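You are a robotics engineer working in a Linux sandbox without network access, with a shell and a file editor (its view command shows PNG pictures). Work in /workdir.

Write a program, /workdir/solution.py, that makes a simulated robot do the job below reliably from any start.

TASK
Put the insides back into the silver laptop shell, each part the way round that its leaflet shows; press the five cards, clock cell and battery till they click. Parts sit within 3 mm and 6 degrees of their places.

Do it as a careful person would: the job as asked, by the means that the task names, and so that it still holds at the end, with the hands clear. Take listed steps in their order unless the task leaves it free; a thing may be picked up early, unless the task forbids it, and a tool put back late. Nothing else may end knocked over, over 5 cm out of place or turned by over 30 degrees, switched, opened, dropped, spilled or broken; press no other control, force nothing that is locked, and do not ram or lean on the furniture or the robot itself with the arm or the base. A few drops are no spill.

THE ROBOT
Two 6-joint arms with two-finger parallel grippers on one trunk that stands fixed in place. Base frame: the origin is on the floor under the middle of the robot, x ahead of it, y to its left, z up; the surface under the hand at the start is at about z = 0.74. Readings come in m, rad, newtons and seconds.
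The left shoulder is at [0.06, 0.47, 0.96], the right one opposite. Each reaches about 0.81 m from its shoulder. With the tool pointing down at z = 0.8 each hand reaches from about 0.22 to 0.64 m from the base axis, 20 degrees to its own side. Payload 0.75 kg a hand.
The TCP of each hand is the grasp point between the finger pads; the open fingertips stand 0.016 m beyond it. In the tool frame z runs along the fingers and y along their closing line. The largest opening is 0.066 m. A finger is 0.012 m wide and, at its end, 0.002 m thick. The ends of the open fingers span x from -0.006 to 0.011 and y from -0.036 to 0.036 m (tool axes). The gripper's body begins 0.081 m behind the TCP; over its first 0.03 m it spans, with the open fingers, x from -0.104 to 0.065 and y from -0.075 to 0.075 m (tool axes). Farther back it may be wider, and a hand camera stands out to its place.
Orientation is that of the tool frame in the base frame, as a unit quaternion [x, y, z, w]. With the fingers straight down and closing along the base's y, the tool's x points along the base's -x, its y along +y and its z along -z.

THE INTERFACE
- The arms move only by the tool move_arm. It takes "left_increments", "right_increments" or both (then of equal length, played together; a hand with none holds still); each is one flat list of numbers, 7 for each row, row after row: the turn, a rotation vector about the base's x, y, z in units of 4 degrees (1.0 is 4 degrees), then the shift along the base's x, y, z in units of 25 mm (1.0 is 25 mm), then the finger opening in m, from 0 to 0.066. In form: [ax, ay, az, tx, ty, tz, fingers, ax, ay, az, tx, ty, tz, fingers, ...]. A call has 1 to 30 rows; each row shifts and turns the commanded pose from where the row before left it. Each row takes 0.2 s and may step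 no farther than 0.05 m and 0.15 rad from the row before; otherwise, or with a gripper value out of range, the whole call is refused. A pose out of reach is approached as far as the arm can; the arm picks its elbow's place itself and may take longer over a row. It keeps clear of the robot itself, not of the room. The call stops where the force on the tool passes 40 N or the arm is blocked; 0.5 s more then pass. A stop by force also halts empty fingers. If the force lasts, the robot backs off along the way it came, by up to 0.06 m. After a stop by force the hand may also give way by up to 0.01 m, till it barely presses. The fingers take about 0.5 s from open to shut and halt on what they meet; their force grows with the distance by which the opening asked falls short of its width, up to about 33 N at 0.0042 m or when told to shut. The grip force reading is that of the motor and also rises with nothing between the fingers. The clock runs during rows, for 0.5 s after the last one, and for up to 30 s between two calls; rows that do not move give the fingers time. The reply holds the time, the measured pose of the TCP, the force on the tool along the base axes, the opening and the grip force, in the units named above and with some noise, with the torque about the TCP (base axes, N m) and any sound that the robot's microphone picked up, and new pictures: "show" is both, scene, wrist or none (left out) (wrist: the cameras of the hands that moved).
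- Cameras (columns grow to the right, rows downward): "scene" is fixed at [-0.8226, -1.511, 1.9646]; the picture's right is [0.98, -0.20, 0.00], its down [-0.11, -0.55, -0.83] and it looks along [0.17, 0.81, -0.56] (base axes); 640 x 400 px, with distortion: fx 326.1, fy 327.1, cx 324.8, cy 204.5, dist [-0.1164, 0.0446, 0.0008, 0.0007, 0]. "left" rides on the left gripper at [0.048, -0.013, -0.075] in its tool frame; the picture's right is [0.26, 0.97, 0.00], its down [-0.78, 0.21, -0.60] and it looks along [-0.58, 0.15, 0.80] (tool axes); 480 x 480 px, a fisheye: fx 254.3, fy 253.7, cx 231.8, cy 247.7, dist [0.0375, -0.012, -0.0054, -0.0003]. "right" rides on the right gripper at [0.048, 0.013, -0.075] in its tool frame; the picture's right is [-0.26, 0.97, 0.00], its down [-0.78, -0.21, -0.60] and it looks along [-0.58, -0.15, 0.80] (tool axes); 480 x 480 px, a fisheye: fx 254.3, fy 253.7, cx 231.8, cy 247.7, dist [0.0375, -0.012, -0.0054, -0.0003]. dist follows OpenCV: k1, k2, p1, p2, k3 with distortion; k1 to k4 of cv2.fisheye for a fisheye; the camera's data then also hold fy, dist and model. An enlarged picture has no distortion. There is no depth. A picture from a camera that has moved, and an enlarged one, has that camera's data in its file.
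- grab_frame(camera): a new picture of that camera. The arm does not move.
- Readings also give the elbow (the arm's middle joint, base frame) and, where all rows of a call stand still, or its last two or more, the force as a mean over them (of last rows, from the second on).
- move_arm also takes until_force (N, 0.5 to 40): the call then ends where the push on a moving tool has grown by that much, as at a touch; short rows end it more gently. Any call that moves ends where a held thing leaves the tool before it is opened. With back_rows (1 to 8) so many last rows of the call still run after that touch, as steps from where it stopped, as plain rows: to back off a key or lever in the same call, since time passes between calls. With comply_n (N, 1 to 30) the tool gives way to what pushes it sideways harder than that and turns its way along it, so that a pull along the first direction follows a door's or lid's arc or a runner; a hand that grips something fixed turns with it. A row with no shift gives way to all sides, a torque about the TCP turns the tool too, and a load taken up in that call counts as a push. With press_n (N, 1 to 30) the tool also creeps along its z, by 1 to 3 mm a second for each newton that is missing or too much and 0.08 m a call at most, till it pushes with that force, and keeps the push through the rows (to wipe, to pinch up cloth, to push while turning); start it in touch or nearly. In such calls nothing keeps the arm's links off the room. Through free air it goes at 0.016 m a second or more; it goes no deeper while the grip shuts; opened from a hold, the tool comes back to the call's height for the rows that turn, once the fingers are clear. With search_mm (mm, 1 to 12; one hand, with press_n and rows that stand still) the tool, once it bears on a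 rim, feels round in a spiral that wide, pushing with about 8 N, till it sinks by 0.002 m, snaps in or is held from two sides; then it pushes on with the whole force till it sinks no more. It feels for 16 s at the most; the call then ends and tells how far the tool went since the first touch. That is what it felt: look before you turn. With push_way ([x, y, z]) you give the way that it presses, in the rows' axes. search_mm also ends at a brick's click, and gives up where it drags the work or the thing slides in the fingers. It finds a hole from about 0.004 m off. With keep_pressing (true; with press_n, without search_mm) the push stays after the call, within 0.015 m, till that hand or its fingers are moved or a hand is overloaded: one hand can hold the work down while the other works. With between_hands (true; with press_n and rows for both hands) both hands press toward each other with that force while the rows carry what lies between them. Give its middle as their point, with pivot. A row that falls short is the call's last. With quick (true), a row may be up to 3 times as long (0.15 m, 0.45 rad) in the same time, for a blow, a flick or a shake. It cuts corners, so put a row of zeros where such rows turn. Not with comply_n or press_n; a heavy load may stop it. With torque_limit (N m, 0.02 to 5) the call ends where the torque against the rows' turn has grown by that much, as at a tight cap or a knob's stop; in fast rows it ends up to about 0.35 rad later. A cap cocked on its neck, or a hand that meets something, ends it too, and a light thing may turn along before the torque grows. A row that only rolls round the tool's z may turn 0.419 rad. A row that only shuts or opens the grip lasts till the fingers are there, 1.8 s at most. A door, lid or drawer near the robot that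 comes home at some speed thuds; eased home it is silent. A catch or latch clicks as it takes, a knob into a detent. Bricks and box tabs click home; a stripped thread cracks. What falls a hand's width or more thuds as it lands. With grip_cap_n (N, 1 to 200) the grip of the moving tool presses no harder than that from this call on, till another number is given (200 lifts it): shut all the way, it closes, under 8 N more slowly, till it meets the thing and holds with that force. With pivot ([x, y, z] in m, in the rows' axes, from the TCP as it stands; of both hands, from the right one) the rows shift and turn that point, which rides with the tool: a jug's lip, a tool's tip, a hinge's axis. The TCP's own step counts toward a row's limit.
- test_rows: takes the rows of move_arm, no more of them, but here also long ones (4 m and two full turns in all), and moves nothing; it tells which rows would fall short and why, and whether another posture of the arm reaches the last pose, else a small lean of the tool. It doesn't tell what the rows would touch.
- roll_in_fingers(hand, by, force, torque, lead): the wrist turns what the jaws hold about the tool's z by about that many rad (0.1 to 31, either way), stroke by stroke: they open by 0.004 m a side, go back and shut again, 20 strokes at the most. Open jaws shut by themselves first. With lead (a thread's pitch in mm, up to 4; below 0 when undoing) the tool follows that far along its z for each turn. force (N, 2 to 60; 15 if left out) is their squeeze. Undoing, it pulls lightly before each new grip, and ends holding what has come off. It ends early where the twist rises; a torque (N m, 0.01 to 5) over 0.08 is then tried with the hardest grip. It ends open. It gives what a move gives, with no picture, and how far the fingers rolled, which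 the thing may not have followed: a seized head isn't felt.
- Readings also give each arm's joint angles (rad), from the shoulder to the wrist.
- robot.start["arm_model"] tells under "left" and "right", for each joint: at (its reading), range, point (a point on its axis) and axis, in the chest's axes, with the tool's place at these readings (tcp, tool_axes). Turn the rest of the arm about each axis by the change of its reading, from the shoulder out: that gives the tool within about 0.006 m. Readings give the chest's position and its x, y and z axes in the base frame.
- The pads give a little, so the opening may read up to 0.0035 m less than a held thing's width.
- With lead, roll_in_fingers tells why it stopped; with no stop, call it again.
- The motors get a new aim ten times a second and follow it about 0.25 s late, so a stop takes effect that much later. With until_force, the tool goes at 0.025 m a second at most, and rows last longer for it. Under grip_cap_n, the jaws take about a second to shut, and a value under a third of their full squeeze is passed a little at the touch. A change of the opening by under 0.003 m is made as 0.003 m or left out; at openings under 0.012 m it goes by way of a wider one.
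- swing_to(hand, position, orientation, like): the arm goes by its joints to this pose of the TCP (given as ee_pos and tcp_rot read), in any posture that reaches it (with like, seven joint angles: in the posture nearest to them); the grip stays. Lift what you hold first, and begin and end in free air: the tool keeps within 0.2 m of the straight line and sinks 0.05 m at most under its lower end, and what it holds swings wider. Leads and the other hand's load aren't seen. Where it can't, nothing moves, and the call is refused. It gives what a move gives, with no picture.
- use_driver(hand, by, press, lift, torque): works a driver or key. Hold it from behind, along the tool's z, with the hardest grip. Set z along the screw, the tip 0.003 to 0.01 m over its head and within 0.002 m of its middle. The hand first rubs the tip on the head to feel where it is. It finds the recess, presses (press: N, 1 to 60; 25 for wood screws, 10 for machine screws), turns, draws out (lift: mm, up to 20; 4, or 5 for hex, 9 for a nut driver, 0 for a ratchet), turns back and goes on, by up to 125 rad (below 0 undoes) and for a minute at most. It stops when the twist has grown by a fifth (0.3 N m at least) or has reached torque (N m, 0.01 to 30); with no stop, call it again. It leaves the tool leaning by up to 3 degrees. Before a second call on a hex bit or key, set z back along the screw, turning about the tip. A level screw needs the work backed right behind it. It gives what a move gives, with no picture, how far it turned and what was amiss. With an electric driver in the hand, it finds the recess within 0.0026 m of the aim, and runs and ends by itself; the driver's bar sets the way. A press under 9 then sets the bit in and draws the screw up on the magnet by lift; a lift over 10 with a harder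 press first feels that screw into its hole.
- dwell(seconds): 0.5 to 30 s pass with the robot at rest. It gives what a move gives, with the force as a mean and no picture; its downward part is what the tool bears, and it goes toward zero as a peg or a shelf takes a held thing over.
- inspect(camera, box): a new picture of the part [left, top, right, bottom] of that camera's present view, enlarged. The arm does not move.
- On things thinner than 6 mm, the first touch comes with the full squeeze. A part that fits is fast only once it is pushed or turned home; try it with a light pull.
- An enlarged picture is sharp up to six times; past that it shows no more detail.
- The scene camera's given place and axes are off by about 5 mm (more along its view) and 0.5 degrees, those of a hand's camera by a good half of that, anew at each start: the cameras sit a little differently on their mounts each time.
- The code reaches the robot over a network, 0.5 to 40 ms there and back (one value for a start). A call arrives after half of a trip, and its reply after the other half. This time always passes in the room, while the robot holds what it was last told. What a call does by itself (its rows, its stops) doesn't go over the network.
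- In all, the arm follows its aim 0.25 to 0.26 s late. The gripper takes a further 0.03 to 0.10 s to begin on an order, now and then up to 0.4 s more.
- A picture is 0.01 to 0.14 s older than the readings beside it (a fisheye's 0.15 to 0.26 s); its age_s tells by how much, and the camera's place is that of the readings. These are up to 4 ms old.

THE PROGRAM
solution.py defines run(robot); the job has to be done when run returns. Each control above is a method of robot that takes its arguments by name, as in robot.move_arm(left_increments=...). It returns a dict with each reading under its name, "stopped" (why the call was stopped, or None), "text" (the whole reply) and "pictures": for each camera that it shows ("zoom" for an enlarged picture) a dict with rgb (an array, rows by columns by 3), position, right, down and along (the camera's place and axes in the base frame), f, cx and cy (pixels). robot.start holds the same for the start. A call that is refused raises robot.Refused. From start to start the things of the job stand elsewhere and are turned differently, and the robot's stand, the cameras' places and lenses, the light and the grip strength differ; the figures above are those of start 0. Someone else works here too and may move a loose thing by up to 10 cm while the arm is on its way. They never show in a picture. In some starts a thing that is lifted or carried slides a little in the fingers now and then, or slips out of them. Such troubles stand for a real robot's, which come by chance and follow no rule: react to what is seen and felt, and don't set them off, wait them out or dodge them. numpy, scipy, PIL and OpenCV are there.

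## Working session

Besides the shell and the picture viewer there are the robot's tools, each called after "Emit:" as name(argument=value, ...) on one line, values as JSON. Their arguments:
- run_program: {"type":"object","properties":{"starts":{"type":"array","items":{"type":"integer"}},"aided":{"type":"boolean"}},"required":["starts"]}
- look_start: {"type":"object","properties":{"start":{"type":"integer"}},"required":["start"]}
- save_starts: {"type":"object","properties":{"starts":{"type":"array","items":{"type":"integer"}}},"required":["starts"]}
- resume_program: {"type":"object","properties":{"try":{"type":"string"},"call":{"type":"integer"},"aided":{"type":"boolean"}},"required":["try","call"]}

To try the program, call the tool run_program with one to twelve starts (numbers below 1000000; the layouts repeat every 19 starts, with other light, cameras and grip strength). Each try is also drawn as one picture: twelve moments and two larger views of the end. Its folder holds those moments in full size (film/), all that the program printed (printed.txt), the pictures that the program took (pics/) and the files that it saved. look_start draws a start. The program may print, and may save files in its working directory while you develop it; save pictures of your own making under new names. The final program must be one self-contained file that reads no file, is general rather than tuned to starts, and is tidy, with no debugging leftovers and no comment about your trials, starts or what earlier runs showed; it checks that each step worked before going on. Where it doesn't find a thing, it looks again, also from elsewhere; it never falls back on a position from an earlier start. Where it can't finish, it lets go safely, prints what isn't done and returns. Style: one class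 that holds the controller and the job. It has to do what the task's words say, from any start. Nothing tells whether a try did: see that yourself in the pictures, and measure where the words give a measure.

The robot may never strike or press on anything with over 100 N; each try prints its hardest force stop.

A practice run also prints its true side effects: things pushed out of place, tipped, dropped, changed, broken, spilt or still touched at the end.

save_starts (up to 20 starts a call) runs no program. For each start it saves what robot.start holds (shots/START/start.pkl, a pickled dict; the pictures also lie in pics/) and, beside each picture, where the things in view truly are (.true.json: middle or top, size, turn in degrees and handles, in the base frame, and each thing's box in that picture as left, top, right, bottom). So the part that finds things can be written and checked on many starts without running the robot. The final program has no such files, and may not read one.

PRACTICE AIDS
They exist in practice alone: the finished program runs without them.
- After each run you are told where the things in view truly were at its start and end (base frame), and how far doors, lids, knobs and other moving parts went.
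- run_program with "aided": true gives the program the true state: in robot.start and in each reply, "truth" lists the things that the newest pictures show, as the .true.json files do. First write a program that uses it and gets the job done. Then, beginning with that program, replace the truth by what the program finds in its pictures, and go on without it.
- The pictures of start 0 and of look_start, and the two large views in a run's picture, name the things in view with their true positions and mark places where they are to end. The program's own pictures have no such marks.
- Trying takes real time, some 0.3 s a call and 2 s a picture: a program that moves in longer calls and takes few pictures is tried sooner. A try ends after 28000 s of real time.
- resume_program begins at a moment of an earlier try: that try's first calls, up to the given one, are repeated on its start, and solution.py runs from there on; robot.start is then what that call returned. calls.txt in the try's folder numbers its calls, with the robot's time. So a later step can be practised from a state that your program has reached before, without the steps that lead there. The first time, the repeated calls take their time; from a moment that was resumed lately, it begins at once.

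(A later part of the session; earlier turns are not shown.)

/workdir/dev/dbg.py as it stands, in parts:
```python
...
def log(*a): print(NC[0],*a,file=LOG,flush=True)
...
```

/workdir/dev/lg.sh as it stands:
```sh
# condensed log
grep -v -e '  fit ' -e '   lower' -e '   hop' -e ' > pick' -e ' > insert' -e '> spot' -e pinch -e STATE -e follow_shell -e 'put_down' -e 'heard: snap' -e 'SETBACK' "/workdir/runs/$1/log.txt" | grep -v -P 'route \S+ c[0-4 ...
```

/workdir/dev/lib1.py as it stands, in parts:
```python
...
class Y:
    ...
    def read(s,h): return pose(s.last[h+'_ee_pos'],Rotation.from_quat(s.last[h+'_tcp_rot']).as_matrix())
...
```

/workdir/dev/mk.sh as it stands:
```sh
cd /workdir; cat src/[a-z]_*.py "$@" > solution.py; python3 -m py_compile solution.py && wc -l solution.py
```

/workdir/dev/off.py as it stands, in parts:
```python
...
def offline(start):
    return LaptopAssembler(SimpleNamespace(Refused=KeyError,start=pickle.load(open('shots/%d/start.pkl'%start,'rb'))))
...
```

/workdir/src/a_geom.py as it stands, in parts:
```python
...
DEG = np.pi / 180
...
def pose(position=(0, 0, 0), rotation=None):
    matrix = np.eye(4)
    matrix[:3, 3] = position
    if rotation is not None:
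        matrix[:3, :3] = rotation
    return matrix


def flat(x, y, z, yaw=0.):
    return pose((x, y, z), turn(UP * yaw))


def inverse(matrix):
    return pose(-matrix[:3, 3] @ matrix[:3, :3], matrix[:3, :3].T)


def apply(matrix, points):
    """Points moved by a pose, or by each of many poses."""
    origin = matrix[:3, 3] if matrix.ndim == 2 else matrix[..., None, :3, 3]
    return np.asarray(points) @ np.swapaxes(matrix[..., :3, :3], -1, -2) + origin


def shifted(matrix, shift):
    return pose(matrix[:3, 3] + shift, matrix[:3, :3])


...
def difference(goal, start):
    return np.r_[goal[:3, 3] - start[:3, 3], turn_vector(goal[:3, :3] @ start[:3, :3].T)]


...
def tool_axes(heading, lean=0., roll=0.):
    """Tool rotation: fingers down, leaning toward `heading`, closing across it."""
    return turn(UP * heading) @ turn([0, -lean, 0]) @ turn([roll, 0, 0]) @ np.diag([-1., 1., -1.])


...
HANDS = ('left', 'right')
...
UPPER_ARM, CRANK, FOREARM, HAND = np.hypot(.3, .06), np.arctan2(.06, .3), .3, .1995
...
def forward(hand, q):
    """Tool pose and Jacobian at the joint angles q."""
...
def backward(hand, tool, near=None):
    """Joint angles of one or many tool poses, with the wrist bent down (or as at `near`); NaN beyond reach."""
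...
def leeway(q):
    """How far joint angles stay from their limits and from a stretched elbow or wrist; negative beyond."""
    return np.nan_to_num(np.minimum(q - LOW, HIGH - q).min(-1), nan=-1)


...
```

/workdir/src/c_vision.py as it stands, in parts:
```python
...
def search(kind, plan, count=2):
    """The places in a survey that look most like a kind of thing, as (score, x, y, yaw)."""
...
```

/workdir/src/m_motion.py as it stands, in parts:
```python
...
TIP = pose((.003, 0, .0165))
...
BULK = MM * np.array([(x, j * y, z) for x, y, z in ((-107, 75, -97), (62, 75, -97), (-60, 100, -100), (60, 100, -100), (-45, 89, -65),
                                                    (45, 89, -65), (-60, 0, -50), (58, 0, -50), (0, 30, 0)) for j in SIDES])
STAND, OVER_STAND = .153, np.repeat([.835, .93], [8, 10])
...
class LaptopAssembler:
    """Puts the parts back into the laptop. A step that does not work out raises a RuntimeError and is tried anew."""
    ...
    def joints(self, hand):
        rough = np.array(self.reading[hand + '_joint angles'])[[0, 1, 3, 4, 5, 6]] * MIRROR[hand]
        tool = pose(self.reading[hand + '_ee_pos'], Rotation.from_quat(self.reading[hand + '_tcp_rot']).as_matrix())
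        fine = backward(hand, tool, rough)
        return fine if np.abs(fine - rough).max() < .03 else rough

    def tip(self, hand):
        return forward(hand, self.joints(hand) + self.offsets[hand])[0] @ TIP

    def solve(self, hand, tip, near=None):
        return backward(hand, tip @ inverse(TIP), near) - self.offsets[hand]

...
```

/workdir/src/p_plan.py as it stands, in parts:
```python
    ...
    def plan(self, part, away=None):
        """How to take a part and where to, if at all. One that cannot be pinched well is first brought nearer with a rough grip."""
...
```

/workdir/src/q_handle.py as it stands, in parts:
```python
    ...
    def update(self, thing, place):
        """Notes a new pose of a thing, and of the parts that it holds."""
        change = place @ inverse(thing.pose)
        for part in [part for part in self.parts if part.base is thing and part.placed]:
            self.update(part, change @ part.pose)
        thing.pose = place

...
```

View /workdir/runs/050_start7/film.png

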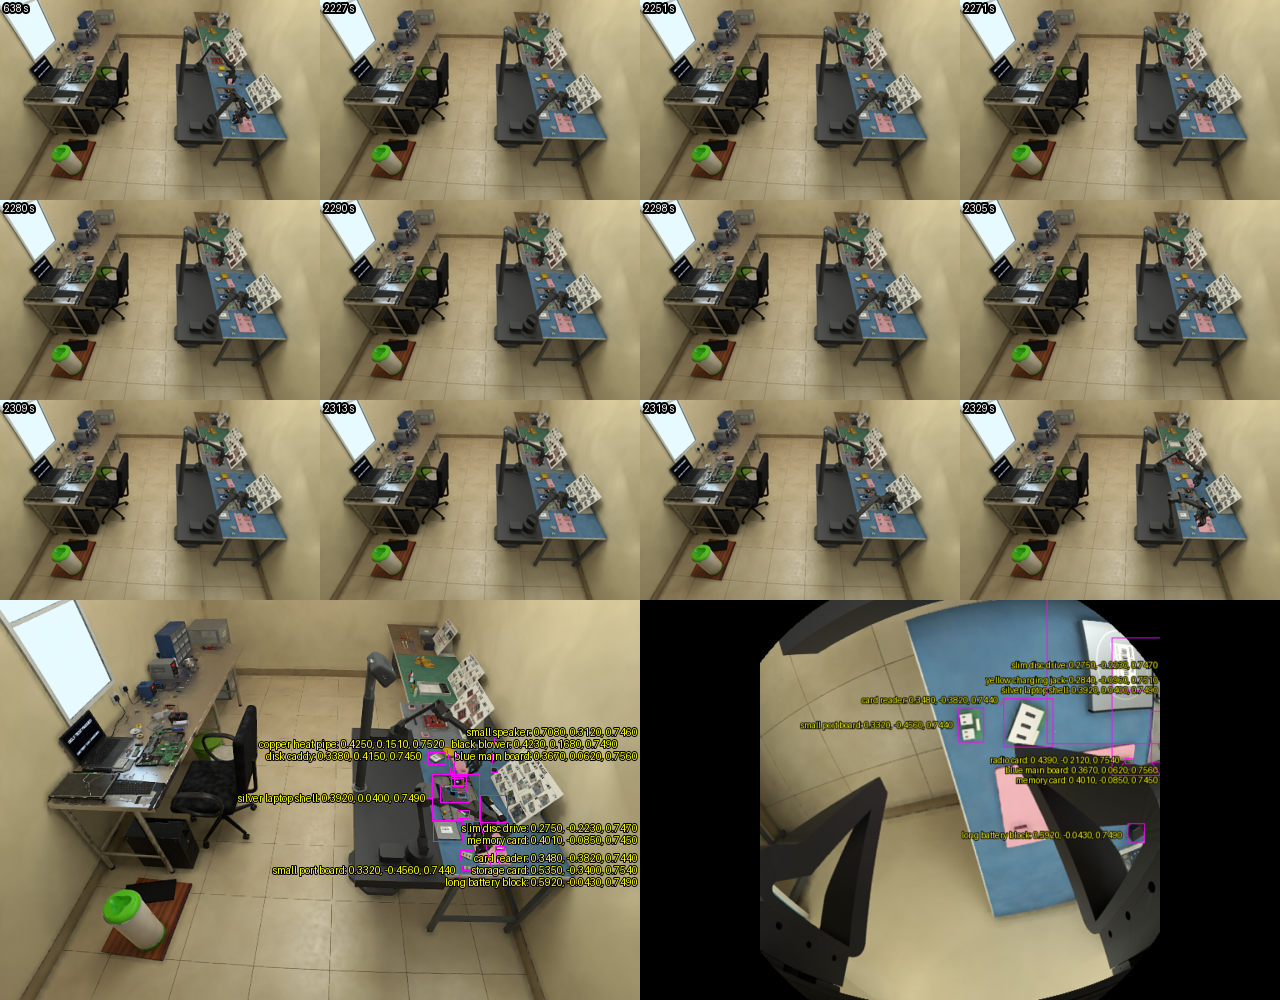

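```bash
cd /workdir; python3 - <<'E'
import re,glob,collections,numpy as np
D=collections.defaultdict(list)
for f in sorted(glob.glob('runs/04[4-8]_*/log.txt')):
    ctx=None;kind=None
    for l in open(f):
        m=re.search(r'STATE (\S+( caddy| drive)?)',l)
        if m: kind=m.group(1)
        m=re.search(r' > (pick|insert|put_down|stand_up|nudge)',l)
        if m: ctx=m.group(1);first=True
        if 'shove' in l: ctx='shove'
        m=re.search(r'lower h (\S+) .* bear (\S+)/(\S+)',l)
        if m and ctx:
            k=('empty' if ctx in('pick','stand_up','nudge','shove') else kind)
            if first or k=='empty': D[k].append((float(m.group(3))-2.5,float(m.group(2)),float(m.group(1))))
            first=False
for k,v in D.items():
    v=np.array(v);print(k,len(v),np.percentile(v[:,0],[0,2,10,50,90,98,100]).round(1))
E
grep -h -A3 'robot.s body' runs/048_start0/log.txt | head -20; cat dev/t30.py
```

```text
empty 279 [-4.8  2.   2.4  2.9  3.3  3.7  4.6]
memory 27 [1.9 2.  2.2 2.8 3.1 5.7 8.2]
cell 21 [-4.6 -1.9  2.1  3.   3.3  3.4  3.4]
modem 7 [-4.4 -3.6 -0.4  2.4  2.8  2.9  2.9]
radio 7 [2.1 2.1 2.2 2.3 2.9 3.1 3.1]
storage 9 [2.3 2.3 2.4 2.8 3.  3.1 3.1]
blower 6 [1.7 1.7 1.8 2.2 2.6 2.7 2.7]
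jack 10 [2.2 2.2 2.3 2.6 2.9 3.1 3.1]
board 6 [0.9 0.9 0.9 1.2 1.4 1.4 1.4]
chip 11 [1.8 1.9 2.3 2.6 3.  3.1 3.1]
pipe 7 [1.4 1.5 1.7 2.3 2.8 2.8 2.8]
port 6 [2.1 2.1 2.1 2.6 3.  3.  3. ]
reader 6 [2.2 2.2 2.2 2.6 2.9 3.  3. ]
upright caddy 8 [1.5 1.5 1.7 2.1 2.8 2.8 2.8]
upright drive 6 [1.4 1.4 1.4 1.8 2.4 2.7 2.7]
speaker 22 [ 2.2  2.2  2.4  3.   4.2 20.2 27.7]
battery 8 [-0.6 -0.6 -0.4 -0.1  0.6  0.7  0.7]
hinge 18 [ 1.8  1.9  2.2  2.6  3.2  9.  11.9]
1168    TEXT right hand out of reach, approached as far as the arm can: row 1 (row 1: the arm would meet the robot's body; short by 0.012 m and 0.035 rad)
1169    TEXT right hand out of reach, approached as far as the arm can: row 1 (row 1: the arm would meet the robot's body; short by 0.014 m and 0.052 rad)
1170    TEXT right hand out of reach, approached as far as the arm can: row 1 (row 1: the arm would meet the robot's body; short by 0.013 m and 0.052 rad)
1171    TEXT right hand out of reach, approached as far as the arm can: row 1 (row 1: the arm would meet the robot's body; short by 0.013 m and 0.052 rad)
1172    TEXT right hand out of reach, approached as far as the arm can: row 1 (row 1: the arm would meet the robot's body; short by 0.012 m and 0.052 rad)
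1173    TEXT right hand out of reach, approached as far as the arm can: row 1 (row 1: the arm would meet the robot's body; short by 0.012 m and 0.052 rad)
1174    TEXT right hand out of reach, approached as far as the arm can: row 1 (row 1: the arm would meet the robot's body; short by 0.011 m and 0.035 rad)
1175    TEXT right hand out of reach, approached as far as the arm can: row 1 (row 1: the arm would meet the robot's body; short by 0.012 m and 0.035 rad)
1176    TEXT right hand out of reach, approached as far as the arm can: row 1 (row 1: the arm would meet the robot's body; short by 0.012 m and 0.035 rad)
1177    TEXT right hand out of reach, approached as far as the arm can: row 1 (row 1: the arm would meet the robot's body; short by 0.011 m and 0.035 rad)
1178    TEXT right hand out of reach, approached as far as the arm can: row 1 (row 1: the arm would meet the robot's body; short by 0.011 m and 0.035 rad)
1179    TEXT right hand out of reach, approached as far as the arm can: row 1 (row 1: the arm would meet the robot's body; short by 0.012 m and 0.035 rad)
1180    TEXT right hand out of reach, approached as far as the arm can: row 1 (row 1: the arm would meet the robot's body; short by 0.011 m and 0.035 rad)
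1181    TEXT right hand out of reach, approached as far as the arm can: row 1 (row 1: the arm would meet the robot's body; short by 0.011 m and 0.035 rad)
1182    TEXT right hand out of reach, approached as far as the arm can: row 1 (row 1: the arm would meet the robot's body; short by 0.011 m and 0.035 rad)
1183    TEXT right hand out of reach, approached as far as the arm can: row 1 (row 1: the arm would meet the robot's body; short by 0.011 m and 0.035 rad)
1184    TEXT right hand out of reach, approached as far as the arm can: row 1 (row 1: the arm would meet the robot's body; short by 0.01 m and 0.035 rad)
1185    TEXT right hand out of reach, approached as far as the arm can: row 1 (row 1: the arm would meet the robot's body; short by 0.01 m and 0.035 rad)
1186    TEXT right hand out of reach, approached as far as the arm can: row 1 (row 1: the arm would meet the robot's body; short by 0.01 m and 0.035 rad)
1187    TEXT right hand out of reach, approached as far as the arm can: row 1 (row 1: the arm would meet the robot's body; short by 0.01 m and 0.035 rad)
import re
def run(robot):
    a=LaptopAssembler(robot)
    def test(hand,tip):
        q=a.solve(hand,tip)
        if leeway(q)<0: return None
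        tool=tip@inverse(TIP);now=forward(hand,a.joints(hand))[0];q0=a.joints(hand);rows=[]
        mid=shifted(tool,(.12,0,.05));qm=backward(hand,mid)
        if np.isnan(qm).any(): return None
        for T in [forward(hand,q0+(qm-q0)*s)[0] for s in (.25,.5,.75,1)]+[shifted(tool,(.12,0,0)),tool]:
            d=difference(T,now);rows+=[*d[3:]/4/DEG,*d[:3]/.025,.03];now=T
        t=robot.test_rows(**{hand+'_increments':[float(x) for x in rows]})['text']
        m=re.search(r'row 6: ([^;]*); short by ([\d.]+)',t)
        return (m.group(1)[-12:],float(m.group(2))) if m else (t[:60],0)
    for hand,y in(('right',-.114),('left',.22),('right',-.35),('left',0.)):
        for lean in(0,24):
            o=[]
            for h in range(0,360,45):
                tip=pose((.13,y,.75),tool_axes(h*DEG,lean*DEG));r=test(hand,tip)
                if r: o.append('%d:%s tip%.3f body%.3f'%(h,r[0][:12],.13+r[1],apply(tip,BODY)[:,0].min()+r[1]))
            print(hand,y,lean,*o,sep='\n   ')
```

```bash
cd /workdir; bash dev/lg.sh 048_start0 170 | head -150
```

```text
0  > calibrate
45  > sweep
83   at [330.3 523.4 1.2 | 0.0 -0.1 -94.6] ([0.321, 0.521, 0.745], -95.0, 0)
117    inspect blower True [-0.6 -0.4 0.2 | 0.4 0.1 0.0][-0.6 -0.4 0.0 | -0.0 0.0 0.1]
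119   at [301.1 -314.3 1.1 | 0.1 0.0 -153.5] ([0.287, -0.315, 0.747], -154.0, 0)
119    route jack c4.5 right w12 tip[-0.   0.3  7.5] lean12 RELAY [333.5 0.7 4.4 | -0.0 -0.0 6.1] 
128    route jack c4.2 right w12 tip[1.1 0.5 5.7] lean13 RELAY [333.5 0.7 4.4 | -0.0 -0.0 6.1] 
147   at [335.6 3.2 5.0 | -0.1 -0.2 5.0] ([0.325, 0.002, 0.751], 5.0, 0)
156    route jack c3.9 left w12 tip[-0.2  1.4  4.1] lean6 RELAY [371.8 236.1 0.4 | 0.0 -0.0 -173.9] 
166   at [372.1 232.7 1.7 | -0.4 0.6 -174.3] ([0.362, 0.231, 0.747], -175.0, 0)
196    inspect jack True [0.1 -0.2 1.3 | -0.4 0.4 -0.7][0.2 0.0 0.0 | -0.0 0.0 -0.7]
198   at [385.5 355.1 -0.5 | 0.0 -0.1 -88.8] ([0.376, 0.353, 0.748], -89.0, 0) ([0.433, -0.375, 0.744], -38.0, 0)
237    inspect board True [-0.6 -0.2 -0.8 | 0.7 0.1 0.2][-0.6 -0.2 -0.0 | -0.0 -0.0 0.2]
239   at [672.6 -413.0 15.8 | 0.1 -0.2 5.3] ([0.657, -0.416, 0.755], 5.0, 0)
266    inspect chip True [0.1 -0.1 0.1 | 0.3 0.5 0.1][0.1 -0.1 0.0 | 0.0 -0.0 0.0]
268   at [569.4 422.9 4.4 | -2.2 -0.8 -85.9] ([0.56, 0.419, 0.753], -86.0, 0)
275    route pipe c4.4 left w8 tip[-11.6  27.3   9.7] lean25 RELAY [316.8 471.3 0.4 | -0.0 -0.0 6.0] 
293   at [316.6 471.7 -4.7 | -0.3 3.4 5.9] ([0.309, 0.47, 0.743], 6.0, 5)
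324    inspect pipe True [1.4 -0.1 -2.1 | -0.4 -0.6 -0.0][1.3 0.2 0.0 | -0.0 -0.0 0.3]
326   at [652.0 -217.3 14.0 | 0.1 0.1 -84.7] ([0.639, -0.221, 0.754], -85.0, 0)
326    route memory c8.4 right w30 tip[-0.   2.6  1.7] lean24 RELAY [381.3 -426.9 0.4 | -0.0 -0.0 6.0] 
336    route memory c7.7 right w30 tip[ 0.4  0.6 -0.1] lean24 RELAY [381.3 -426.9 0.4 | 0.0 -0.0 -174.0] 
346   at [380.9 -426.1 1.1 | -0.4 -0.6 -174.0] ([0.366, -0.428, 0.741], -174.0, 0)
373    inspect memory True [0.1 -0.2 1.3 | -0.6 -0.2 0.4][0.1 -0.2 0.0 | 0.0 -0.0 0.4]
379    press memory True
381   at [658.4 -282.5 13.3 | -0.2 0.0 95.3] ([0.389, 0.053, 0.754], 96.0, 0)
381    route memory c8.6 right w30 tip[-0.  -1.7  1.2] lean18 RELAY [287.1 -105.0 0.4 | -0.0 -0.0 6.0] 
390    route memory c8.0 right w30 tip[-0.4 -1.   0.9] lean17 RELAY [287.1 -105.0 0.4 | -0.0 -0.0 6.0] 
407   at [287.7 -105.3 0.3 | -0.0 0.5 6.1] ([0.389, 0.053, 0.754], 96.0, 0)
437    inspect memory True [0.0 -0.0 1.3 | -0.2 -0.4 -0.6][0.0 -0.0 0.0 | -0.0 0.0 -0.6]
441    press memory True
441  > sweep
481   at [572.9 -354.6 14.2 | 0.0 0.0 0.0]
495 LETGO RuntimeError: the board is not where it was
517   at [572.3 -354.2 14.3 | 0.1 0.2 -0.2]
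531 LETGO RuntimeError: the board is not where it was
552   at [571.8 -353.7 14.4 | -0.1 -0.4 -0.2]
566 LETGO RuntimeError: the board is not where it was
588   at [571.4 -353.4 14.4 | 0.1 -0.5 -0.3]
606 LETGO RuntimeError: the board is not where it was
630   at [566.7 -291.7 14.4 | 0.4 -0.2 95.4]
665    inspect modem True [-0.4 0.1 2.1 | 1.5 -0.5 0.1][-0.4 0.1 0.0 | 0.0 -0.0 0.1]
669    press modem True
671   at [560.0 -227.2 13.9 | 0.5 0.6 -84.6]
702    inspect radio True [-0.2 -3.3 0.6 | -0.2 1.1 0.0][-0.1 -0.3 0.0 | 0.0 -0.0 -0.0]
706    press radio True
708   at [668.4 -344.8 13.6 | 0.2 -0.2 -84.6]
708    route storage c8.3 right w22 tip[0.  0.8 0.7] lean-12 RELAY [381.4 -426.8 0.4 | -0.0 -0.0 156.0] 
715    route storage c7.1 right w22 tip[-0.5 -0.8  0.2] lean-12 RELAY [381.4 -426.8 0.4 | -0.0 -0.0 156.0] 
732   at [381.8 -427.1 2.3 | 0.8 0.4 156.1]
758    inspect storage True [-0.3 0.3 1.1 | 0.7 -0.7 -0.5][-0.3 0.3 -0.0 | -0.0 -0.0 -0.5]
764    press storage True
766   at [447.9 -373.1 1.0 | 0.0 0.4 -37.5] ([0.433, -0.375, 0.744], -38.0, 0)
766    route port c5.0 right w34 tip[4.9 0.  3. ] lean6 RELAY [331.2 20.4 4.4 | 0.0 -0.0 -174.0] 
774    route port c4.8 right w34 tip[4.6 0.3 3.3] lean7 RELAY [331.2 20.4 4.4 | 0.0 -0.0 -174.0] 
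794   at [332.1 21.1 4.4 | 1.5 0.3 -174.2] ([0.322, 0.02, 0.748], -174.0, 0)
824    inspect port True [0.2 -0.4 -0.2 | -0.3 0.0 -0.1][0.2 -0.4 0.0 | -0.0 -0.0 -0.0]
826   at [298.3 -406.2 0.5 | -0.5 -0.4 92.6] ([0.283, -0.407, 0.744], 92.0, 0)
826    route reader c5.8 right w33 tip[-6.9 -4.   5. ] lean30 RELAY [397.8 128.2 4.4 | -0.0 -0.0 36.1] 
834    route reader c5.3 right w33 tip[-8.5 -4.3  4.5] lean30 RELAY [397.8 128.2 4.4 | -0.0 -0.0 36.1] 
861   at [400.0 127.8 4.0 | 0.1 0.4 35.9] ([0.389, 0.126, 0.748], 36.0, 0)
891    inspect reader True [0.5 0.2 -0.5 | -0.3 0.1 -0.0][0.5 0.2 0.0 | 0.0 0.0 -0.0]
891  > sweep
930   at [453.6 502.5 0.7 | -0.5 0.5 -86.3] ([0.444, 0.5, 0.745], -87.0, 0)
936    shove left 171.7 to [454.3 331.1 0.7 | -0.5 0.5 -95.9]
938   at [451.0 327.2 0.6 | -0.7 0.8 -96.1] ([0.441, 0.325, 0.745], -96.0, 0)
944    shove left 74.0 to [449.8 254.4 0.6 | -0.8 0.7 -83.9]
946   at [450.2 254.1 0.5 | -0.5 0.7 -84.1] ([0.44, 0.253, 0.745], -84.0, 0)
946  > stand_up caddy
960   at [453.9 219.8 0.3 | 0.0 -0.0 -84.6] ([0.444, 0.218, 0.775], 95.0, 90)
960    route upright caddy c4.0 left w9 tip[ 0.  0. 48.] lean0 RELAY [334.2 -2.8 4.4 | -0.0 -0.0 5.7] 
969    route upright caddy c3.9 left w9 tip[-0.5 -0.8 47.9] lean-0 RELAY [332.2 17.1 4.4 | -0.0 -0.0 5.7] 
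986   at [329.9 16.2 4.5 | 0.1 0.0 6.3] ([0.32, 0.015, 0.779], -175.0, 90)
986    route upright caddy c0.6 right w9 tip[-0.   0.1 48.5] lean6 
997    route upright caddy c0.3 right w9 tip[ 0.5 -0.3 47.8] lean5 
1010  > lay_down right
1015    inspect caddy True [-0.1 -0.1 -0.0 | -0.7 -0.2 0.3][-0.1 -0.1 0.0 | -0.0 0.0 0.3]
1017   at [403.5 -255.1 -0.4 | 0.1 -0.1 90.5] ([0.39, -0.257, 0.747], -90.0, 0)
1022    shove right 31.3 to [399.7 -225.8 -0.4 | 0.1 -0.1 95.6]
1024   at [401.0 -226.3 0.0 | 0.1 -0.1 95.5] ([0.388, -0.229, 0.747], -85.0, 0)
1024  > stand_up drive
1037   at [395.1 -162.0 0.4 | 0.0 0.0 95.2] ([0.383, -0.163, 0.804], 95.0, 90)
1037    route upright drive c3.9 right w13 tip[ -0.    0.1 104.5] lean6 RELAY [333.2 4.6 4.4 | -0.0 -0.0 5.1] 
1047    route upright drive c3.7 right w13 tip[ -0.1   0.2 104.2] lean7 RELAY [333.2 4.6 4.4 | -0.0 -0.0 5.1] 
1062   at [331.6 6.8 3.9 | -0.1 -0.1 4.3] ([0.321, 0.005, 0.808], -172.0, 90)
1062    route upright drive c0.4 left w13 tip[ -0.   -0.1 104.5] lean6 
1074    route upright drive c0.2 left w13 tip[ -0.4   0.5 103.4] lean6 
1096  > lay_down left
1101    inspect drive False [-22.1 -0.2 -0.8 | 0.2 0.5 -0.2][-22.1 -0.2 -0.8 | 0.2 0.5 -0.2]
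1103   at [409.7 174.3 3.0 | 0.7 0.3 -85.1] ([0.399, 0.173, 0.751], 95.0, 0)
1103  > nudge drive
1108    shove left 24.4 to [411.9 150.1 3.0 | 0.7 0.3 -85.1]
1110    inspect drive True [-0.5 0.1 -0.9 | 0.2 0.4 -0.3][-0.5 0.1 0.0 | -0.0 -0.0 -0.3]
1113   at [627.2 -97.0 -0.5 | 2.7 2.4 -66.0] ([0.588, 0.287, 0.746], -88.0, 0) ([0.616, -0.101, 0.746], -66.0, 0)
1125    route speaker cinf left w24 tip[ 0.1 -1.2  3.5] lean30 
1147   at [627.9 -96.1 0.8 | 1.6 1.5 -65.8] ([0.588, 0.287, 0.746], -88.0, 0) ([0.616, -0.1, 0.746], -66.0, 0)
1168    TEXT right hand out of reach, approached as far as the arm can: row 1 (row 1: the arm would meet the robot's body; short by 0.012 m and 0.035 rad)
1255    inspect speaker False [14.0 -4.7 21.7 | -9.3 -2.5 173.3][15.6 -7.6 21.4 | -9.1 -2.4 177.8]
1259  > sweep
1297   at [597.5 289.2 0.7 | -0.3 -0.4 -88.0] ([0.588, 0.287, 0.746], -88.0, 0) ([0.334, -0.091, 0.755], -95.0, 21)
1297    route speaker c4.4 left w24 tip[0.  0.3 5. ] lean-12 RELAY [335.0 -15.0 4.4 | 0.0 -0.0 -175.0] 
1309    route speaker c4.2 left w24 tip[0.1 0.  3.1] lean-12 RELAY [335.0 -15.0 4.4 | 0.0 -0.0 -175.0] 
1323   at [335.5 -15.0 4.3 | -0.5 -0.5 -174.3] ([0.325, -0.017, 0.75], -175.0, 0) ([0.334, -0.091, 0.755], -95.0, 21)
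1337 LETGO RuntimeError: the shell is not where it was
1355   at [337.2 -14.1 4.8 | 0.8 0.3 -175.1] ([0.326, -0.015, 0.75], -175.0, 0) ([0.334, -0.091, 0.755], -95.0, 21)
1471    inspect speaker False [-0.3 3.3 14.4 | -2.9 3.1 -179.7][-0.7 1.1 13.6 | -1.8 -0.6 -179.9]
1475  > sweep
1511 LETGO RuntimeError: it was not found
1513  > sweep
1549 LETGO RuntimeError: it was not found
1551  > sweep
1588 LETGO RuntimeError: it was not found
1590  > sweep
1627 LETGO RuntimeError: it was not found
1629  > sweep
1666 LETGO RuntimeError: it was not found
1668  > sweep
1705 LETGO RuntimeError: it was not found
1707  > sweep
1744 LETGO RuntimeError: it was not found
1748   at [639.0 94.5 0.9 | 0.1 -0.3 -75.2] ([0.629, 0.092, 0.749], -76.0, 0)
1748    route battery c5.4 left w44 tip[-89.5  -0.   11.5] lean24 RELAY [579.0 214.5 0.9 | 0.1 -0.3 -75.2] TOW
1760   at [578.7 211.8 0.6 | -0.7 -0.7 -75.0] ([0.568, 0.209, 0.749], -75.0, 0)
1803    inspect battery False [-0.7 0.5 3.2 | 0.7 -0.2 -0.1][-0.7 0.5 3.2 | 0.7 -0.2 -0.1]
1805   at [329.7 24.3 6.6 | 0.6 0.4 95.2] ([0.319, 0.024, 0.754], 95.0, 0)
1818 LETGO RuntimeError: the shell is not where it was
1832    inspect battery False [-0.9 0.5 3.9 | -0.8 0.0 0.0][-0.9 0.5 3.9 | -0.8 0.0 0.0]
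1834   at [329.1 23.6 8.7 | -0.2 -0.3 95.4] ([0.318, 0.024, 0.754], 95.0, 0)
1866    inspect battery False [-1.0 0.0 2.9 | -0.8 0.3 -0.1][-1.0 0.0 2.9 | -0.8 0.3 -0.1]
1868   at [329.5 24.9 6.6 | -0.6 -0.6 94.9] ([0.318, 0.024, 0.754], 95.0, 0)
1901    inspect battery True [-0.9 -0.1 2.7 | -0.9 -0.3 0.0][-0.8 -0.3 0.0 | -0.0 0.0 -0.0]
1907    press battery True
1914   at [682.9 415.5 -0.0 | -0.4 0.1 131.6] ([0.673, 0.413, 0.766], -49.0, 0) ([0.666, 0.35, 0.766], 83.0, 0)
1914    route hinge c4.4 left w6 tip[12.  -0.5 27. ] lean24 RELAY [287.7 -128.6 0.4 | -0.0 -0.0 4.9] 
1926    route hinge c3.8 left w6 tip[12.4 -1.1 24.6] lean25 RELAY [287.7 -128.6 0.4 | -0.0 -0.0 4.9] 
1956   at [289.2 -129.9 0.4 | 0.4 0.3 4.3] ([0.277, -0.131, 0.766], -176.0, 0) ([0.666, 0.35, 0.766], 83.0, 0)
1982 LETGO RuntimeError: the shell is not where it was
1996   at [343.4 -135.1 10.2 | 0.1 -0.0 -84.5] ([0.332, -0.137, 0.776], 95.0, 0) ([0.666, 0.35, 0.766], 83.0, 0)
2009 LETGO RuntimeError: the shell is not where it was
2035   at [343.0 -134.8 10.3 | 0.1 0.1 -85.2] ([0.331, -0.137, 0.776], 95.0, 0) ([0.666, 0.35, 0.766], 83.0, 0)
2047 LETGO RuntimeError: the shell is not where it was
2058    inspect hinge True [-0.6 -0.1 0.5 | 0.0 -0.0 -1.1][-0.6 -0.1 0.0 | 0.0 0.0 -1.1]
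2060   at [675.8 353.2 0.1 | -0.6 0.1 83.0] ([0.331, -0.136, 0.776], 94.0, 0) ([0.666, 0.35, 0.766], 83.0, 0)
2093    inspect hinge True [0.5 -0.1 0.3 | 0.2 0.1 0.1][0.5 -0.2 0.0 | -0.0 -0.0 0.1]
2093  > review
2095    inspect jack True [-0.3 0.7 2.3 | 0.2 -0.4 0.1][-0.4 0.7 0.0 | -0.0 -0.0 0.2]
2098    inspect pipe True [1.3 -1.0 -2.1 | 0.6 -1.9 -0.3][1.1 -0.6 -0.0 | 0.0 -0.0 0.2]
2101    inspect port True [-0.1 1.0 2.5 | 0.4 0.7 -0.1][-0.1 0.9 0.0 | -0.0 -0.0 -0.2]
2103    inspect reader True [-0.2 0.4 1.0 | -0.5 -0.1 -0.1][-0.2 0.4 0.0 | 0.0 -0.0 -0.1]
2106    inspect caddy True [-0.5 0.1 -0.2 | -0.5 0.0 -0.0][-0.5 0.1 0.0 | 0.0 0.0 -0.0]
```

```bash
cd /workdir; awk '$1>=1140 && $1<=1172' runs/048_start0/log.txt | grep -v '  fit ' | cut -c1-170;  awk '$1>=1355 && $1<=1400' runs/048_start0/log.txt | grep -v '  fit ' | cut -c1-170 | head -30; grep -h 'out of reach' runs/04[0-9]_*/log.txt | sed 's/^[0-9]* *TEXT //; s/row [0-9]*//g; s/short by.*//' | sort | uniq -c | sort -rn | head; cat dev/off.py; python3 - <<'E'
import json,glob
for f in sorted(glob.glob('runs/048_start0/pics/116[0-9]*.json'))+sorted(glob.glob('runs/048_start0/pics/13[6-9][0-9]*.json')):
    print(f,open(f).read()[:400].replace('\n',''))
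E
```

```text
1141    lower h 1.4 miss [-0.8 -0.7 -1.4 -1. ] bear 5.6/5.4
1144 STATE speaker t=2137 cpu=195
1147   at [627.9 -96.1 0.8 | 1.6 1.5 -65.8] ([0.588, 0.287, 0.746], -88.0, 0) ([0.616, -0.1, 0.746], -66.0, 0)
1147    route speaker c1.5 right w24 tip[-0.   0.6  6.5] lean30 
1147  > pick speaker
1156    lower h -2.8 miss [ 1.2  0.1  2.8 -0.1] bear 1.3/5.2
1157    hop miss [ 0.9 -0.5 -0.8 -1.7]
1160    lower h -0.3 miss [ 0.  -0.1  0.3 -4.4] bear 2.6/5.2
1161    pinch gap 23.2 F 12.9
1163    route speaker c0.5 right w24 tip[0.3 1.7 6.9] lean31 
1163  > insert right
1168    TEXT right hand out of reach, approached as far as the arm can: row 1 (row 1: the arm would meet the robot's body; short by 0.012 m and 0.035 rad)
1169    TEXT right hand out of reach, approached as far as the arm can: row 1 (row 1: the arm would meet the robot's body; short by 0.014 m and 0.052 rad)
1170    TEXT right hand out of reach, approached as far as the arm can: row 1 (row 1: the arm would meet the robot's body; short by 0.013 m and 0.052 rad)
1171    TEXT right hand out of reach, approached as far as the arm can: row 1 (row 1: the arm would meet the robot's body; short by 0.013 m and 0.052 rad)
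1172    TEXT right hand out of reach, approached as far as the arm can: row 1 (row 1: the arm would meet the robot's body; short by 0.012 m and 0.052 rad)
1355   at [337.2 -14.1 4.8 | 0.8 0.3 -175.1] ([0.326, -0.015, 0.75], -175.0, 0) ([0.334, -0.091, 0.755], -95.0, 21)
1355    route speaker c0.7 right w24 tip[-0.  -0.1  4.5] lean6 
1355  > pick speaker
1363    lower h 0.2 miss [-0.4 -0.2 -0.2 -1.5] bear 2.8/5.2
1364    pinch gap 23.2 F 12.8
1366    route speaker c0.3 right w24 tip[-0.9 -1.5  5.3] lean6 
1366  > insert right
1371    lower h 15.0 miss [  0.2  -3.8 -15.   -3.8] bear 13.3/12.4
1372    hop miss [  0.8   0.7 -14.3  -0.5]
1375    lower h 14.0 miss [  0.7   0.5 -14.   -0.5] bear 14.2/12.4
1376    hop miss [  1.   -0.3 -14.1   1.3]
1383    lower h 14.6 miss [  0.3  -0.2 -14.6  -5.4] bear 15.1/12.4
1384    hop miss [ -0.1   0.2 -14.5   0.5]
1386    lower h 14.6 miss [ -0.6  -0.2 -14.6  -1.6] bear 12.9/12.4
1387    hop miss [ -1.1   0.9 -14.9   8.7]
1398    lower h 13.9 miss [  0.6  -1.8 -13.9  -6.4] bear 12.8/12.4
1399    hop miss [  1.2   0.8 -14.2   3. ]
     82 right hand out of reach, approached as far as the arm can:  (: the arm would meet the robot's body; 
      6 left hand out of reach, approached as far as the arm can:  (: the arm would meet the robot's body; 
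exec(open('dev/sw.py').read())
exec(''.join(open(f).read() for f in sorted(glob.glob('src/[m-z]_*.py'))))
def offline(start):
    return LaptopAssembler(SimpleNamespace(Refused=KeyError,start=pickle.load(open('shots/%d/start.pkl'%start,'rb'))))
def draw(a,im,step=.001):
    px=lambda p:np.int32(np.c_[.8-p[:,1],.85-p[:,0]]/step)
    for t in a.things():
        for s in t.solids[:1] if t.kind in('leaflet','shell','board') else t.solids: cv2.polylines(im,[px(apply(t.pose,level(s,s.high)))],True,(255,0,255))
    cv2.polylines(im,[px(a.mat[:,0])],True,(255,255,0));return im
runs/048_start0/pics/1166_zoom.json {"position": [0.4079, 0.179, 0.9761], "right": [0.9896, -0.144, 0.0052], "down": [-0.1298, -0.8752, 0.4661], "along": [-0.0625, -0.4619, -0.8847], "f": 275.4, "cx": 267.9, "cy": 471.1, "age_s": 0.159}
runs/048_start0/pics/1168_zoom.json {"position": [0.4075, 0.1786, 0.95], "right": [0.9893, -0.1458, 0.0056], "down": [-0.1317, -0.8759, 0.4641], "along": [-0.0628, -0.46, -0.8858], "f": 278.2, "cx": 269.1, "cy": 474.6, "age_s": 0.164}
runs/048_start0/pics/1360_zoom.json {"position": [0.4968, 0.5068, 1.0872], "right": [-0.3476, -0.9377, -0.0001], "down": [-0.6829, 0.2532, 0.6852], "along": [-0.6424, 0.2381, -0.7284], "f": 280.7, "cx": 244.4, "cy": 468.7, "age_s": 0.186}
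runs/048_start0/pics/1362_zoom.json {"position": [0.6247, 0.5487, 1.0841], "right": [-0.3949, -0.9175, 0.0465], "down": [-0.7807, 0.3618, 0.5094], "along": [-0.4842, 0.165, -0.8593], "f": 279.2, "cx": 243.1, "cy": 467.4, "age_s": 0.177}
runs/048_start0/pics/1364_zoom.json {"position": [0.5899, 0.2804, 0.8951], "right": [-0.7381, -0.6735, 0.0419], "down": [-0.5671, 0.6528, 0.5023], "along": [-0.3657, 0.3469, -0.8637], "f": 753.1, "cx": 280.3, "cy": 657.1, "age_s": 0.185}
runs/048_start0/pics/1366_zoom.json {"position": [0.5278, 0.2764, 0.848], "right": [-0.2326, 0.9721, -0.0327], "down": [0.6579, 0.1819, 0.7308], "along": [0.7163, 0.1485, -0.6819], "f": 704.4, "cx": 219.0, "cy": 447.1, "age_s": 0.169}
runs/048_start0/pics/1376_zoom.json {"position": [0.5248, 0.2755, 0.8396], "right": [-0.2278, 0.9737, -0.0125], "down": [0.6599, 0.1638, 0.7332], "along": [0.716, 0.1588, -0.6798], "f": 623.3, "cx": 233.4, "cy": 321.1, "age_s": 0.162}
runs/048_start0/pics/1390_zoom.json {"position": [0.334, -0.0135, 0.899], "right": [0.8772, -0.4798, 0.0104], "down": [-0.4282, -0.7728, 0.4683], "along": [-0.2167, -0.4153, -0.8835], "f": 720.3, "cx": 279.3, "cy": 664.2, "age_s": 0.184}
runs/048_start0/pics/1393_zoom.json {"position": [0.3462, 0.0143, 0.8642], "right": [0.9768, -0.198, -0.0822], "down": [-0.121, -0.8255, 0.5513], "along": [-0.177, -0.5285, -0.8302], "f": 720.8, "cx": 242.5, "cy": 400.3, "age_s": 0.184}
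```

```bash
cd /workdir; cat > dev/k2.py <<'E'
exec(open('dev/off.py').read())
np.set_printoptions(precision=3,suppress=True,linewidth=200)
a=offline(0);d,n=pickle.load(open('runs/048_start0/state1144.pkl','rb'));vars(a).update(d)
p=[p for p in a.parts if p.kind=='speaker'][0]
p.pose=flat(.6279,-.0961,.7408,-65.8*DEG)
leg=a.plan(p);tip=p.base.pose@leg.home@leg.tip
print(leg.hand,tip);q=a.solve(leg.hand,tip);print(q,a.offsets[leg.hand])
print(apply(tip,BULK));print('wrist',apply(tip,(0,0,-HAND-.0165)))
E
python3 dev/k2.py; grep -n 'robot.s body' runs/04[0-9]_*/log.txt | awk -F: '{print $1, $3}' | awk '{print $1,$2,$4}' | sort -u -k1,1 -k3,3; python3 -c "
import pickle;d=pickle.load(open('shots/0/start.pkl','rb'));print(d.keys());print(d['text'][:1500])"
```

```text
right [[ 0.863  0.088  0.498  0.34 ]
 [ 0.076 -0.996  0.044 -0.097]
 [ 0.5    0.    -0.866  0.751]
 [ 0.     0.     0.     1.   ]]
[ 1.115  0.59   1.902 -0.89   0.633 -1.309] [ 0.017  0.006 -0.011 -0.033 -0.059 -0.017]
[[ 0.193 -0.035  0.781]
 [ 0.206 -0.185  0.781]
 [ 0.339 -0.022  0.866]
 [ 0.352 -0.172  0.866]
 [ 0.23  -0.007  0.808]
 [ 0.248 -0.206  0.808]
 [ 0.333  0.002  0.868]
 [ 0.351 -0.197  0.868]
 [ 0.261 -0.015  0.785]
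 [ 0.277 -0.192  0.785]
 [ 0.339 -0.008  0.83 ]
 [ 0.355 -0.186  0.83 ]
 [ 0.264 -0.104  0.764]
 [ 0.264 -0.104  0.764]
 [ 0.365 -0.095  0.823]
 [ 0.365 -0.095  0.823]
 [ 0.338 -0.068  0.751]
 [ 0.343 -0.127  0.751]]
wrist [ 0.233 -0.107  0.938]
runs/046_start3/log.txt 1228 left
runs/048_start0/log.txt 1168 right
runs/048_start7/log.txt 1012 right
dict_keys(['stopped', 'text', 'clock', 'left_ee_pos', 'left_tcp_rot', 'left_ft_force', 'left_wrist_torque', 'left_finger_gap', 'left_finger_force', 'left_joint angles', 'left_elbow', 'right_ee_pos', 'right_tcp_rot', 'right_ft_force', 'right_wrist_torque', 'right_finger_gap', 'right_finger_force', 'right_joint angles', 'right_elbow', 'chest position', 'chest axes', 'pictures', 'arm_model'])
clock: 0.0
left_ee_pos: [0.3248, 0.1393, 1.0008]
left_tcp_rot: [0.003, 1.0, 0.009, -0.006]
left_ft_force: [0.0, -0.4, 0.3]
left_wrist_torque: [0.0, 0.04, 0.0]
left_finger_gap: 0.066
left_finger_force: 0.0
left_joint angles: [0.895, 0.244, 0.0, 1.447, 0.0, 1.471, 0.89]
left_elbow: [0.141, 0.3679, 1.2371]
right_ee_pos: [0.3179, -0.1544, 1.0306]
right_tcp_rot: [-0.003, 1.0, -0.008, -0.006]
right_ft_force: [0.4, -0.8, 0.5]
right_wrist_torque: [-0.01, 0.02, -0.01]
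right_finger_gap: 0.066
right_finger_force: 0.0
right_joint angles: [0.885, 0.178, 0.0, 1.44, 0.0, 1.545, 0.88]
right_elbow: [0.131, -0.3829, 1.2449]
chest position: [-0.0, -0.0, 0.96]
chest axes: [[1.0, 0.0, 0.0], [0.0, 1.0, 0.0], [0.0, 0.0, 1.0]]
```

View /workdir/runs/048_start0/film.png

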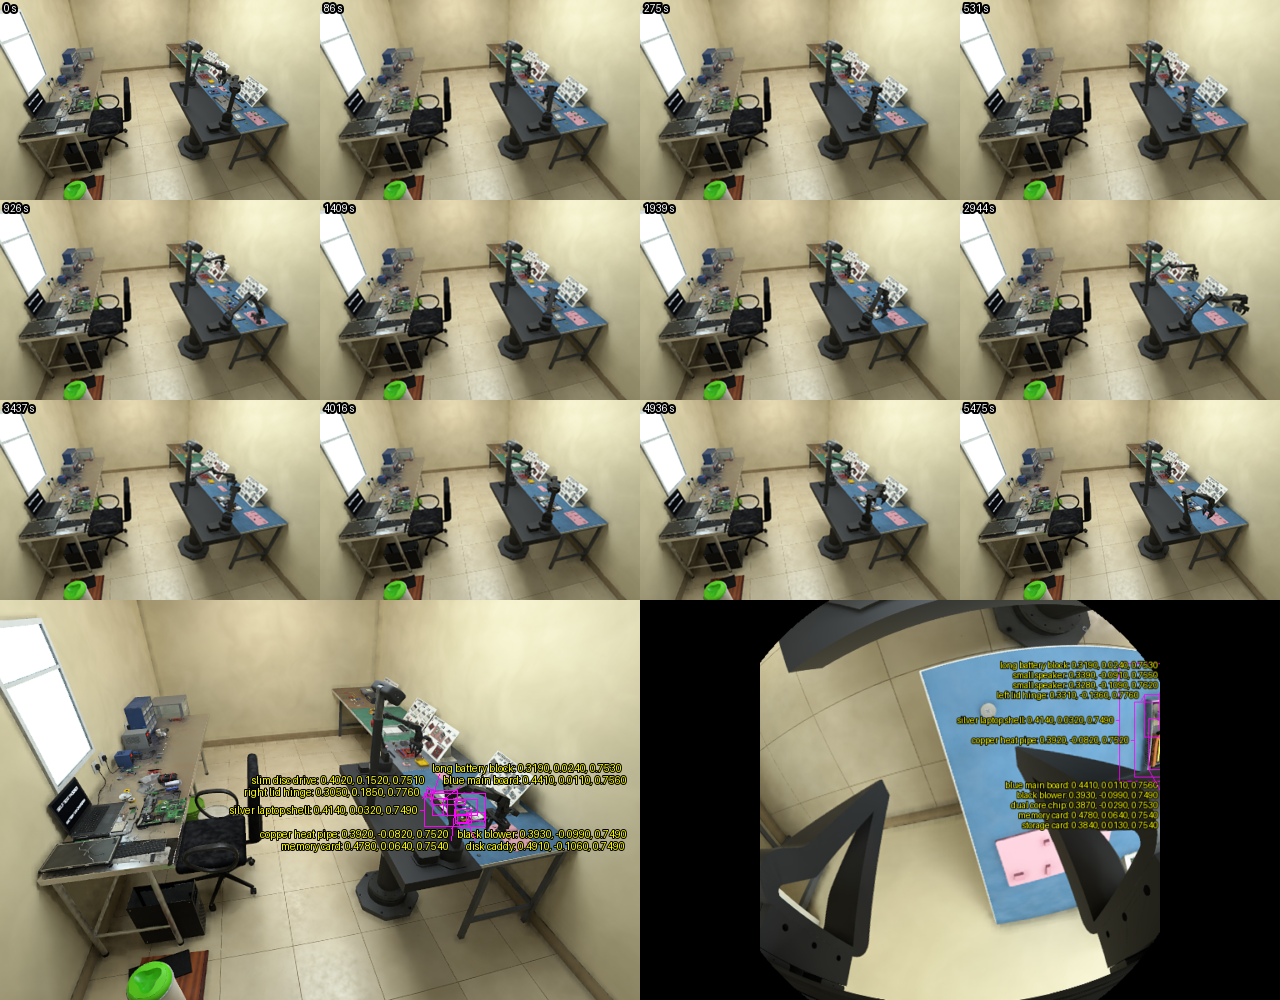

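```bash
cd /workdir; cat > dev/t33.py <<'E'
import re,pickle
def run(robot):
    a=LaptopAssembler(robot);rng=np.random.default_rng(1);out=[]
    def test(hand,tip):
        if leeway(a.solve(hand,tip))<0: return None
        tool=tip@inverse(TIP);now=forward(hand,a.joints(hand))[0];q0=a.joints(hand);rows=[]
        mid=shifted(tool,(.16,0,.05));qm=backward(hand,mid)
        if leeway(qm)<0 or leeway(backward(hand,shifted(tool,(.16,0,0))))<0: return None
        for T in [forward(hand,q0+(qm-q0)*s)[0] for s in (.25,.5,.75,1)]+[shifted(tool,(.16,0,0)),tool]:
            d=difference(T,now);rows+=[*d[3:]/4/DEG,*d[:3]/.025,.03];now=T
        try: t=robot.test_rows(**{hand+'_increments':[float(x) for x in rows]})['text']
        except robot.Refused: return None
        return t
    while len(out)<450:
        hand=HANDS[rng.integers(2)];h,lean=rng.uniform(0,360),rng.uniform(-40,54)
        ax=tool_axes(h*DEG,lean*DEG);tip=pose((0,rng.uniform(-.2,.55)*(1 if hand=='left' else -1),rng.choice([.745,.755,.77,.8,.85])),ax)
        tip[0,3]=.11-apply(tip,BULK)[:,0].min()
        t=test(hand,tip)
        if t: out.append((hand,tip,h,lean,t))
    pickle.dump(out,open('body.pkl','wb'))
E
bash dev/mk.sh dev/t33.py
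```

```text
1791 solution.py
```

Emit:
run_program(starts=[0], aided=true)

```text
start 0: the program ran to its end; ended at 9 s after 450 calls; force stops 0; side effects: none; picture: runs/051_start0/film.png
truly, at the start (base frame, m): silver laptop shell middle [0.413, 0.029, 0.749], turned 96.0 degrees; blue main board middle [0.376, 0.353, 0.748], turned -89.0 degrees; black blower middle [0.321, 0.521, 0.745], turned -95.0 degrees; disk caddy middle [0.444, 0.5, 0.745], turned -87.0 degrees; slim disc drive middle [0.39, -0.257, 0.747], turned -90.0 degrees; card reader middle [0.283, -0.407, 0.744], turned 92.0 degrees; small port board middle [0.433, -0.375, 0.744], turned -38.0 degrees; yellow charging jack middle [0.287, -0.315, 0.747], turned -154.0 degrees; small speaker middle [0.588, 0.287, 0.746], turned -88.0 degrees; left lid hinge middle [0.673, 0.413, 0.766], turned -49.0 degrees; small speaker middle [0.616, -0.101, 0.746], turned -66.0 degrees; right lid hinge middle [0.666, 0.35, 0.766], turned 83.0 degrees; copper heat pipe middle [0.56, 0.419, 0.753], turned -86.0 degrees; dual core chip middle [0.657, -0.416, 0.755], turned 5.0 degrees; long battery block middle [0.629, 0.092, 0.749], turned -76.0 degrees; memory card middle [0.639, -0.221, 0.754], turned -85.0 degrees
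truly, at the end (base frame, m): silver laptop shell middle [0.413, 0.029, 0.749], turned 96.0 degrees; blue main board middle [0.376, 0.353, 0.748], turned -89.0 degrees; black blower middle [0.321, 0.521, 0.745], turned -95.0 degrees; disk caddy middle [0.444, 0.5, 0.745], turned -87.0 degrees; slim disc drive middle [0.39, -0.257, 0.747], turned -90.0 degrees; card reader middle [0.283, -0.407, 0.744], turned 92.0 degrees; small port board middle [0.433, -0.375, 0.744], turned -38.0 degrees; yellow charging jack middle [0.287, -0.315, 0.747], turned -154.0 degrees; small speaker middle [0.588, 0.287, 0.746], turned -88.0 degrees; left lid hinge middle [0.673, 0.413, 0.766], turned -49.0 degrees; small speaker middle [0.616, -0.101, 0.746], turned -66.0 degrees; right lid hinge middle [0.666, 0.35, 0.766], turned 83.0 degrees; copper heat pipe middle [0.56, 0.419, 0.753], turned -86.0 degrees; dual core chip middle [0.657, -0.416, 0.755], turned 5.0 degrees; long battery block middle [0.629, 0.092, 0.749], turned -76.0 degrees; memory card middle [0.639, -0.221, 0.754], turned -85.0 degrees
```

```bash
cd /workdir; cat > dev/k3.py <<'E'
exec(open('dev/off.py').read())
import re,collections
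np.set_printoptions(precision=3,suppress=True,linewidth=200)
out=pickle.load(open('runs/051_start0/body.pkl','rb'))
print(out[0][-1]);C=collections.Counter();D=[]
for hand,tip,h,lean,t in out:
    m=re.search(r'row 6: ([^;]*); short by ([\d.]+)',t);other=re.search(r'row [1-5]:',t)
    C[(m.group(1) if m else None,bool(other))]+=1
    if other or m and 'body' not in m.group(1): continue
    D.append((hand,tip,h,lean,float(m.group(2)) if m else 0))
print(C)
def model(tip,B,stand,over):
    b=apply(tip,B);low=b[:,2]<over
    return max(0,(stand-b[low,0]).max()) if low.any() else 0
R=np.array([(h,lean,tip[2,3],tip[1,3],s,model(tip,BULK,STAND,OVER_STAND)) for hand,tip,h,lean,s in D])
e=R[:,4]-R[:,5];print(np.percentile(e,[0,2,10,50,90,98,100]))
print(R[np.argsort(-e)[:30]])
pickle.dump(D,open('dev/body.pkl','wb'))
E
python3 dev/k3.py
```

```text
left hand would fall short: row 6 (row 6: the arm would meet the robot's body; short by 0.044 m and 0.0 rad; no clear posture reaches the last pose from here)
Counter({("the arm would meet the robot's body", False): 297, (None, False): 144, ('joint 6 at its end (1 is at the shoulder)', False): 7, (None, True): 2})
[-0.043 -0.043 -0.031 -0.01   0.006  0.026  0.054]
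[[191.524  -5.874   0.755  -0.462   0.054   0.   ]
 [179.004 -30.795   0.755  -0.185   0.092   0.043]
 [181.306 -27.647   0.745  -0.27    0.091   0.043]
 [174.809  10.496   0.745   0.514   0.046   0.   ]
 [159.404 -20.328   0.8    -0.479   0.045   0.   ]
 [171.747 -28.004   0.755  -0.033   0.084   0.043]
 [163.905 -39.159   0.77    0.189   0.082   0.043]
 [158.886  -0.534   0.745   0.421   0.038   0.   ]
 [173.347  52.758   0.77    0.265   0.072   0.043]
 [165.067  48.114   0.745  -0.206   0.057   0.032]
 [159.954  49.815   0.745   0.276   0.057   0.033]
 [207.254  50.866   0.77    0.144   0.06    0.037]
 [  2.553  20.698   0.755  -0.34    0.066   0.043]
 [211.231  53.088   0.8    -0.26    0.062   0.04 ]
 [168.617 -24.688   0.85   -0.455   0.021   0.   ]
 [  3.37   36.225   0.77   -0.069   0.064   0.043]
 [357.524  47.188   0.77   -0.173   0.063   0.043]
 [212.486 -39.561   0.745   0.434   0.062   0.043]
 [193.917 -26.485   0.77   -0.087   0.061   0.043]
 [355.759  31.281   0.755  -0.07    0.061   0.043]
 [ 12.947 -39.128   0.745   0.075   0.059   0.043]
 [155.242  41.528   0.8    -0.274   0.041   0.026]
 [144.942 -31.67    0.77    0.442   0.058   0.043]
 [  7.53   49.224   0.8    -0.281   0.058   0.043]
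 [  7.295  48.963   0.77    0.087   0.058   0.043]
 [330.872  37.722   0.8     0.464   0.023   0.009]
 [144.677 -29.271   0.745  -0.224   0.056   0.043]
 [174.183  34.013   0.8    -0.07    0.035   0.023]
 [353.717  -0.982   0.77   -0.545   0.043   0.031]
 [ 12.933 -35.78    0.745  -0.451   0.055   0.043]]
```

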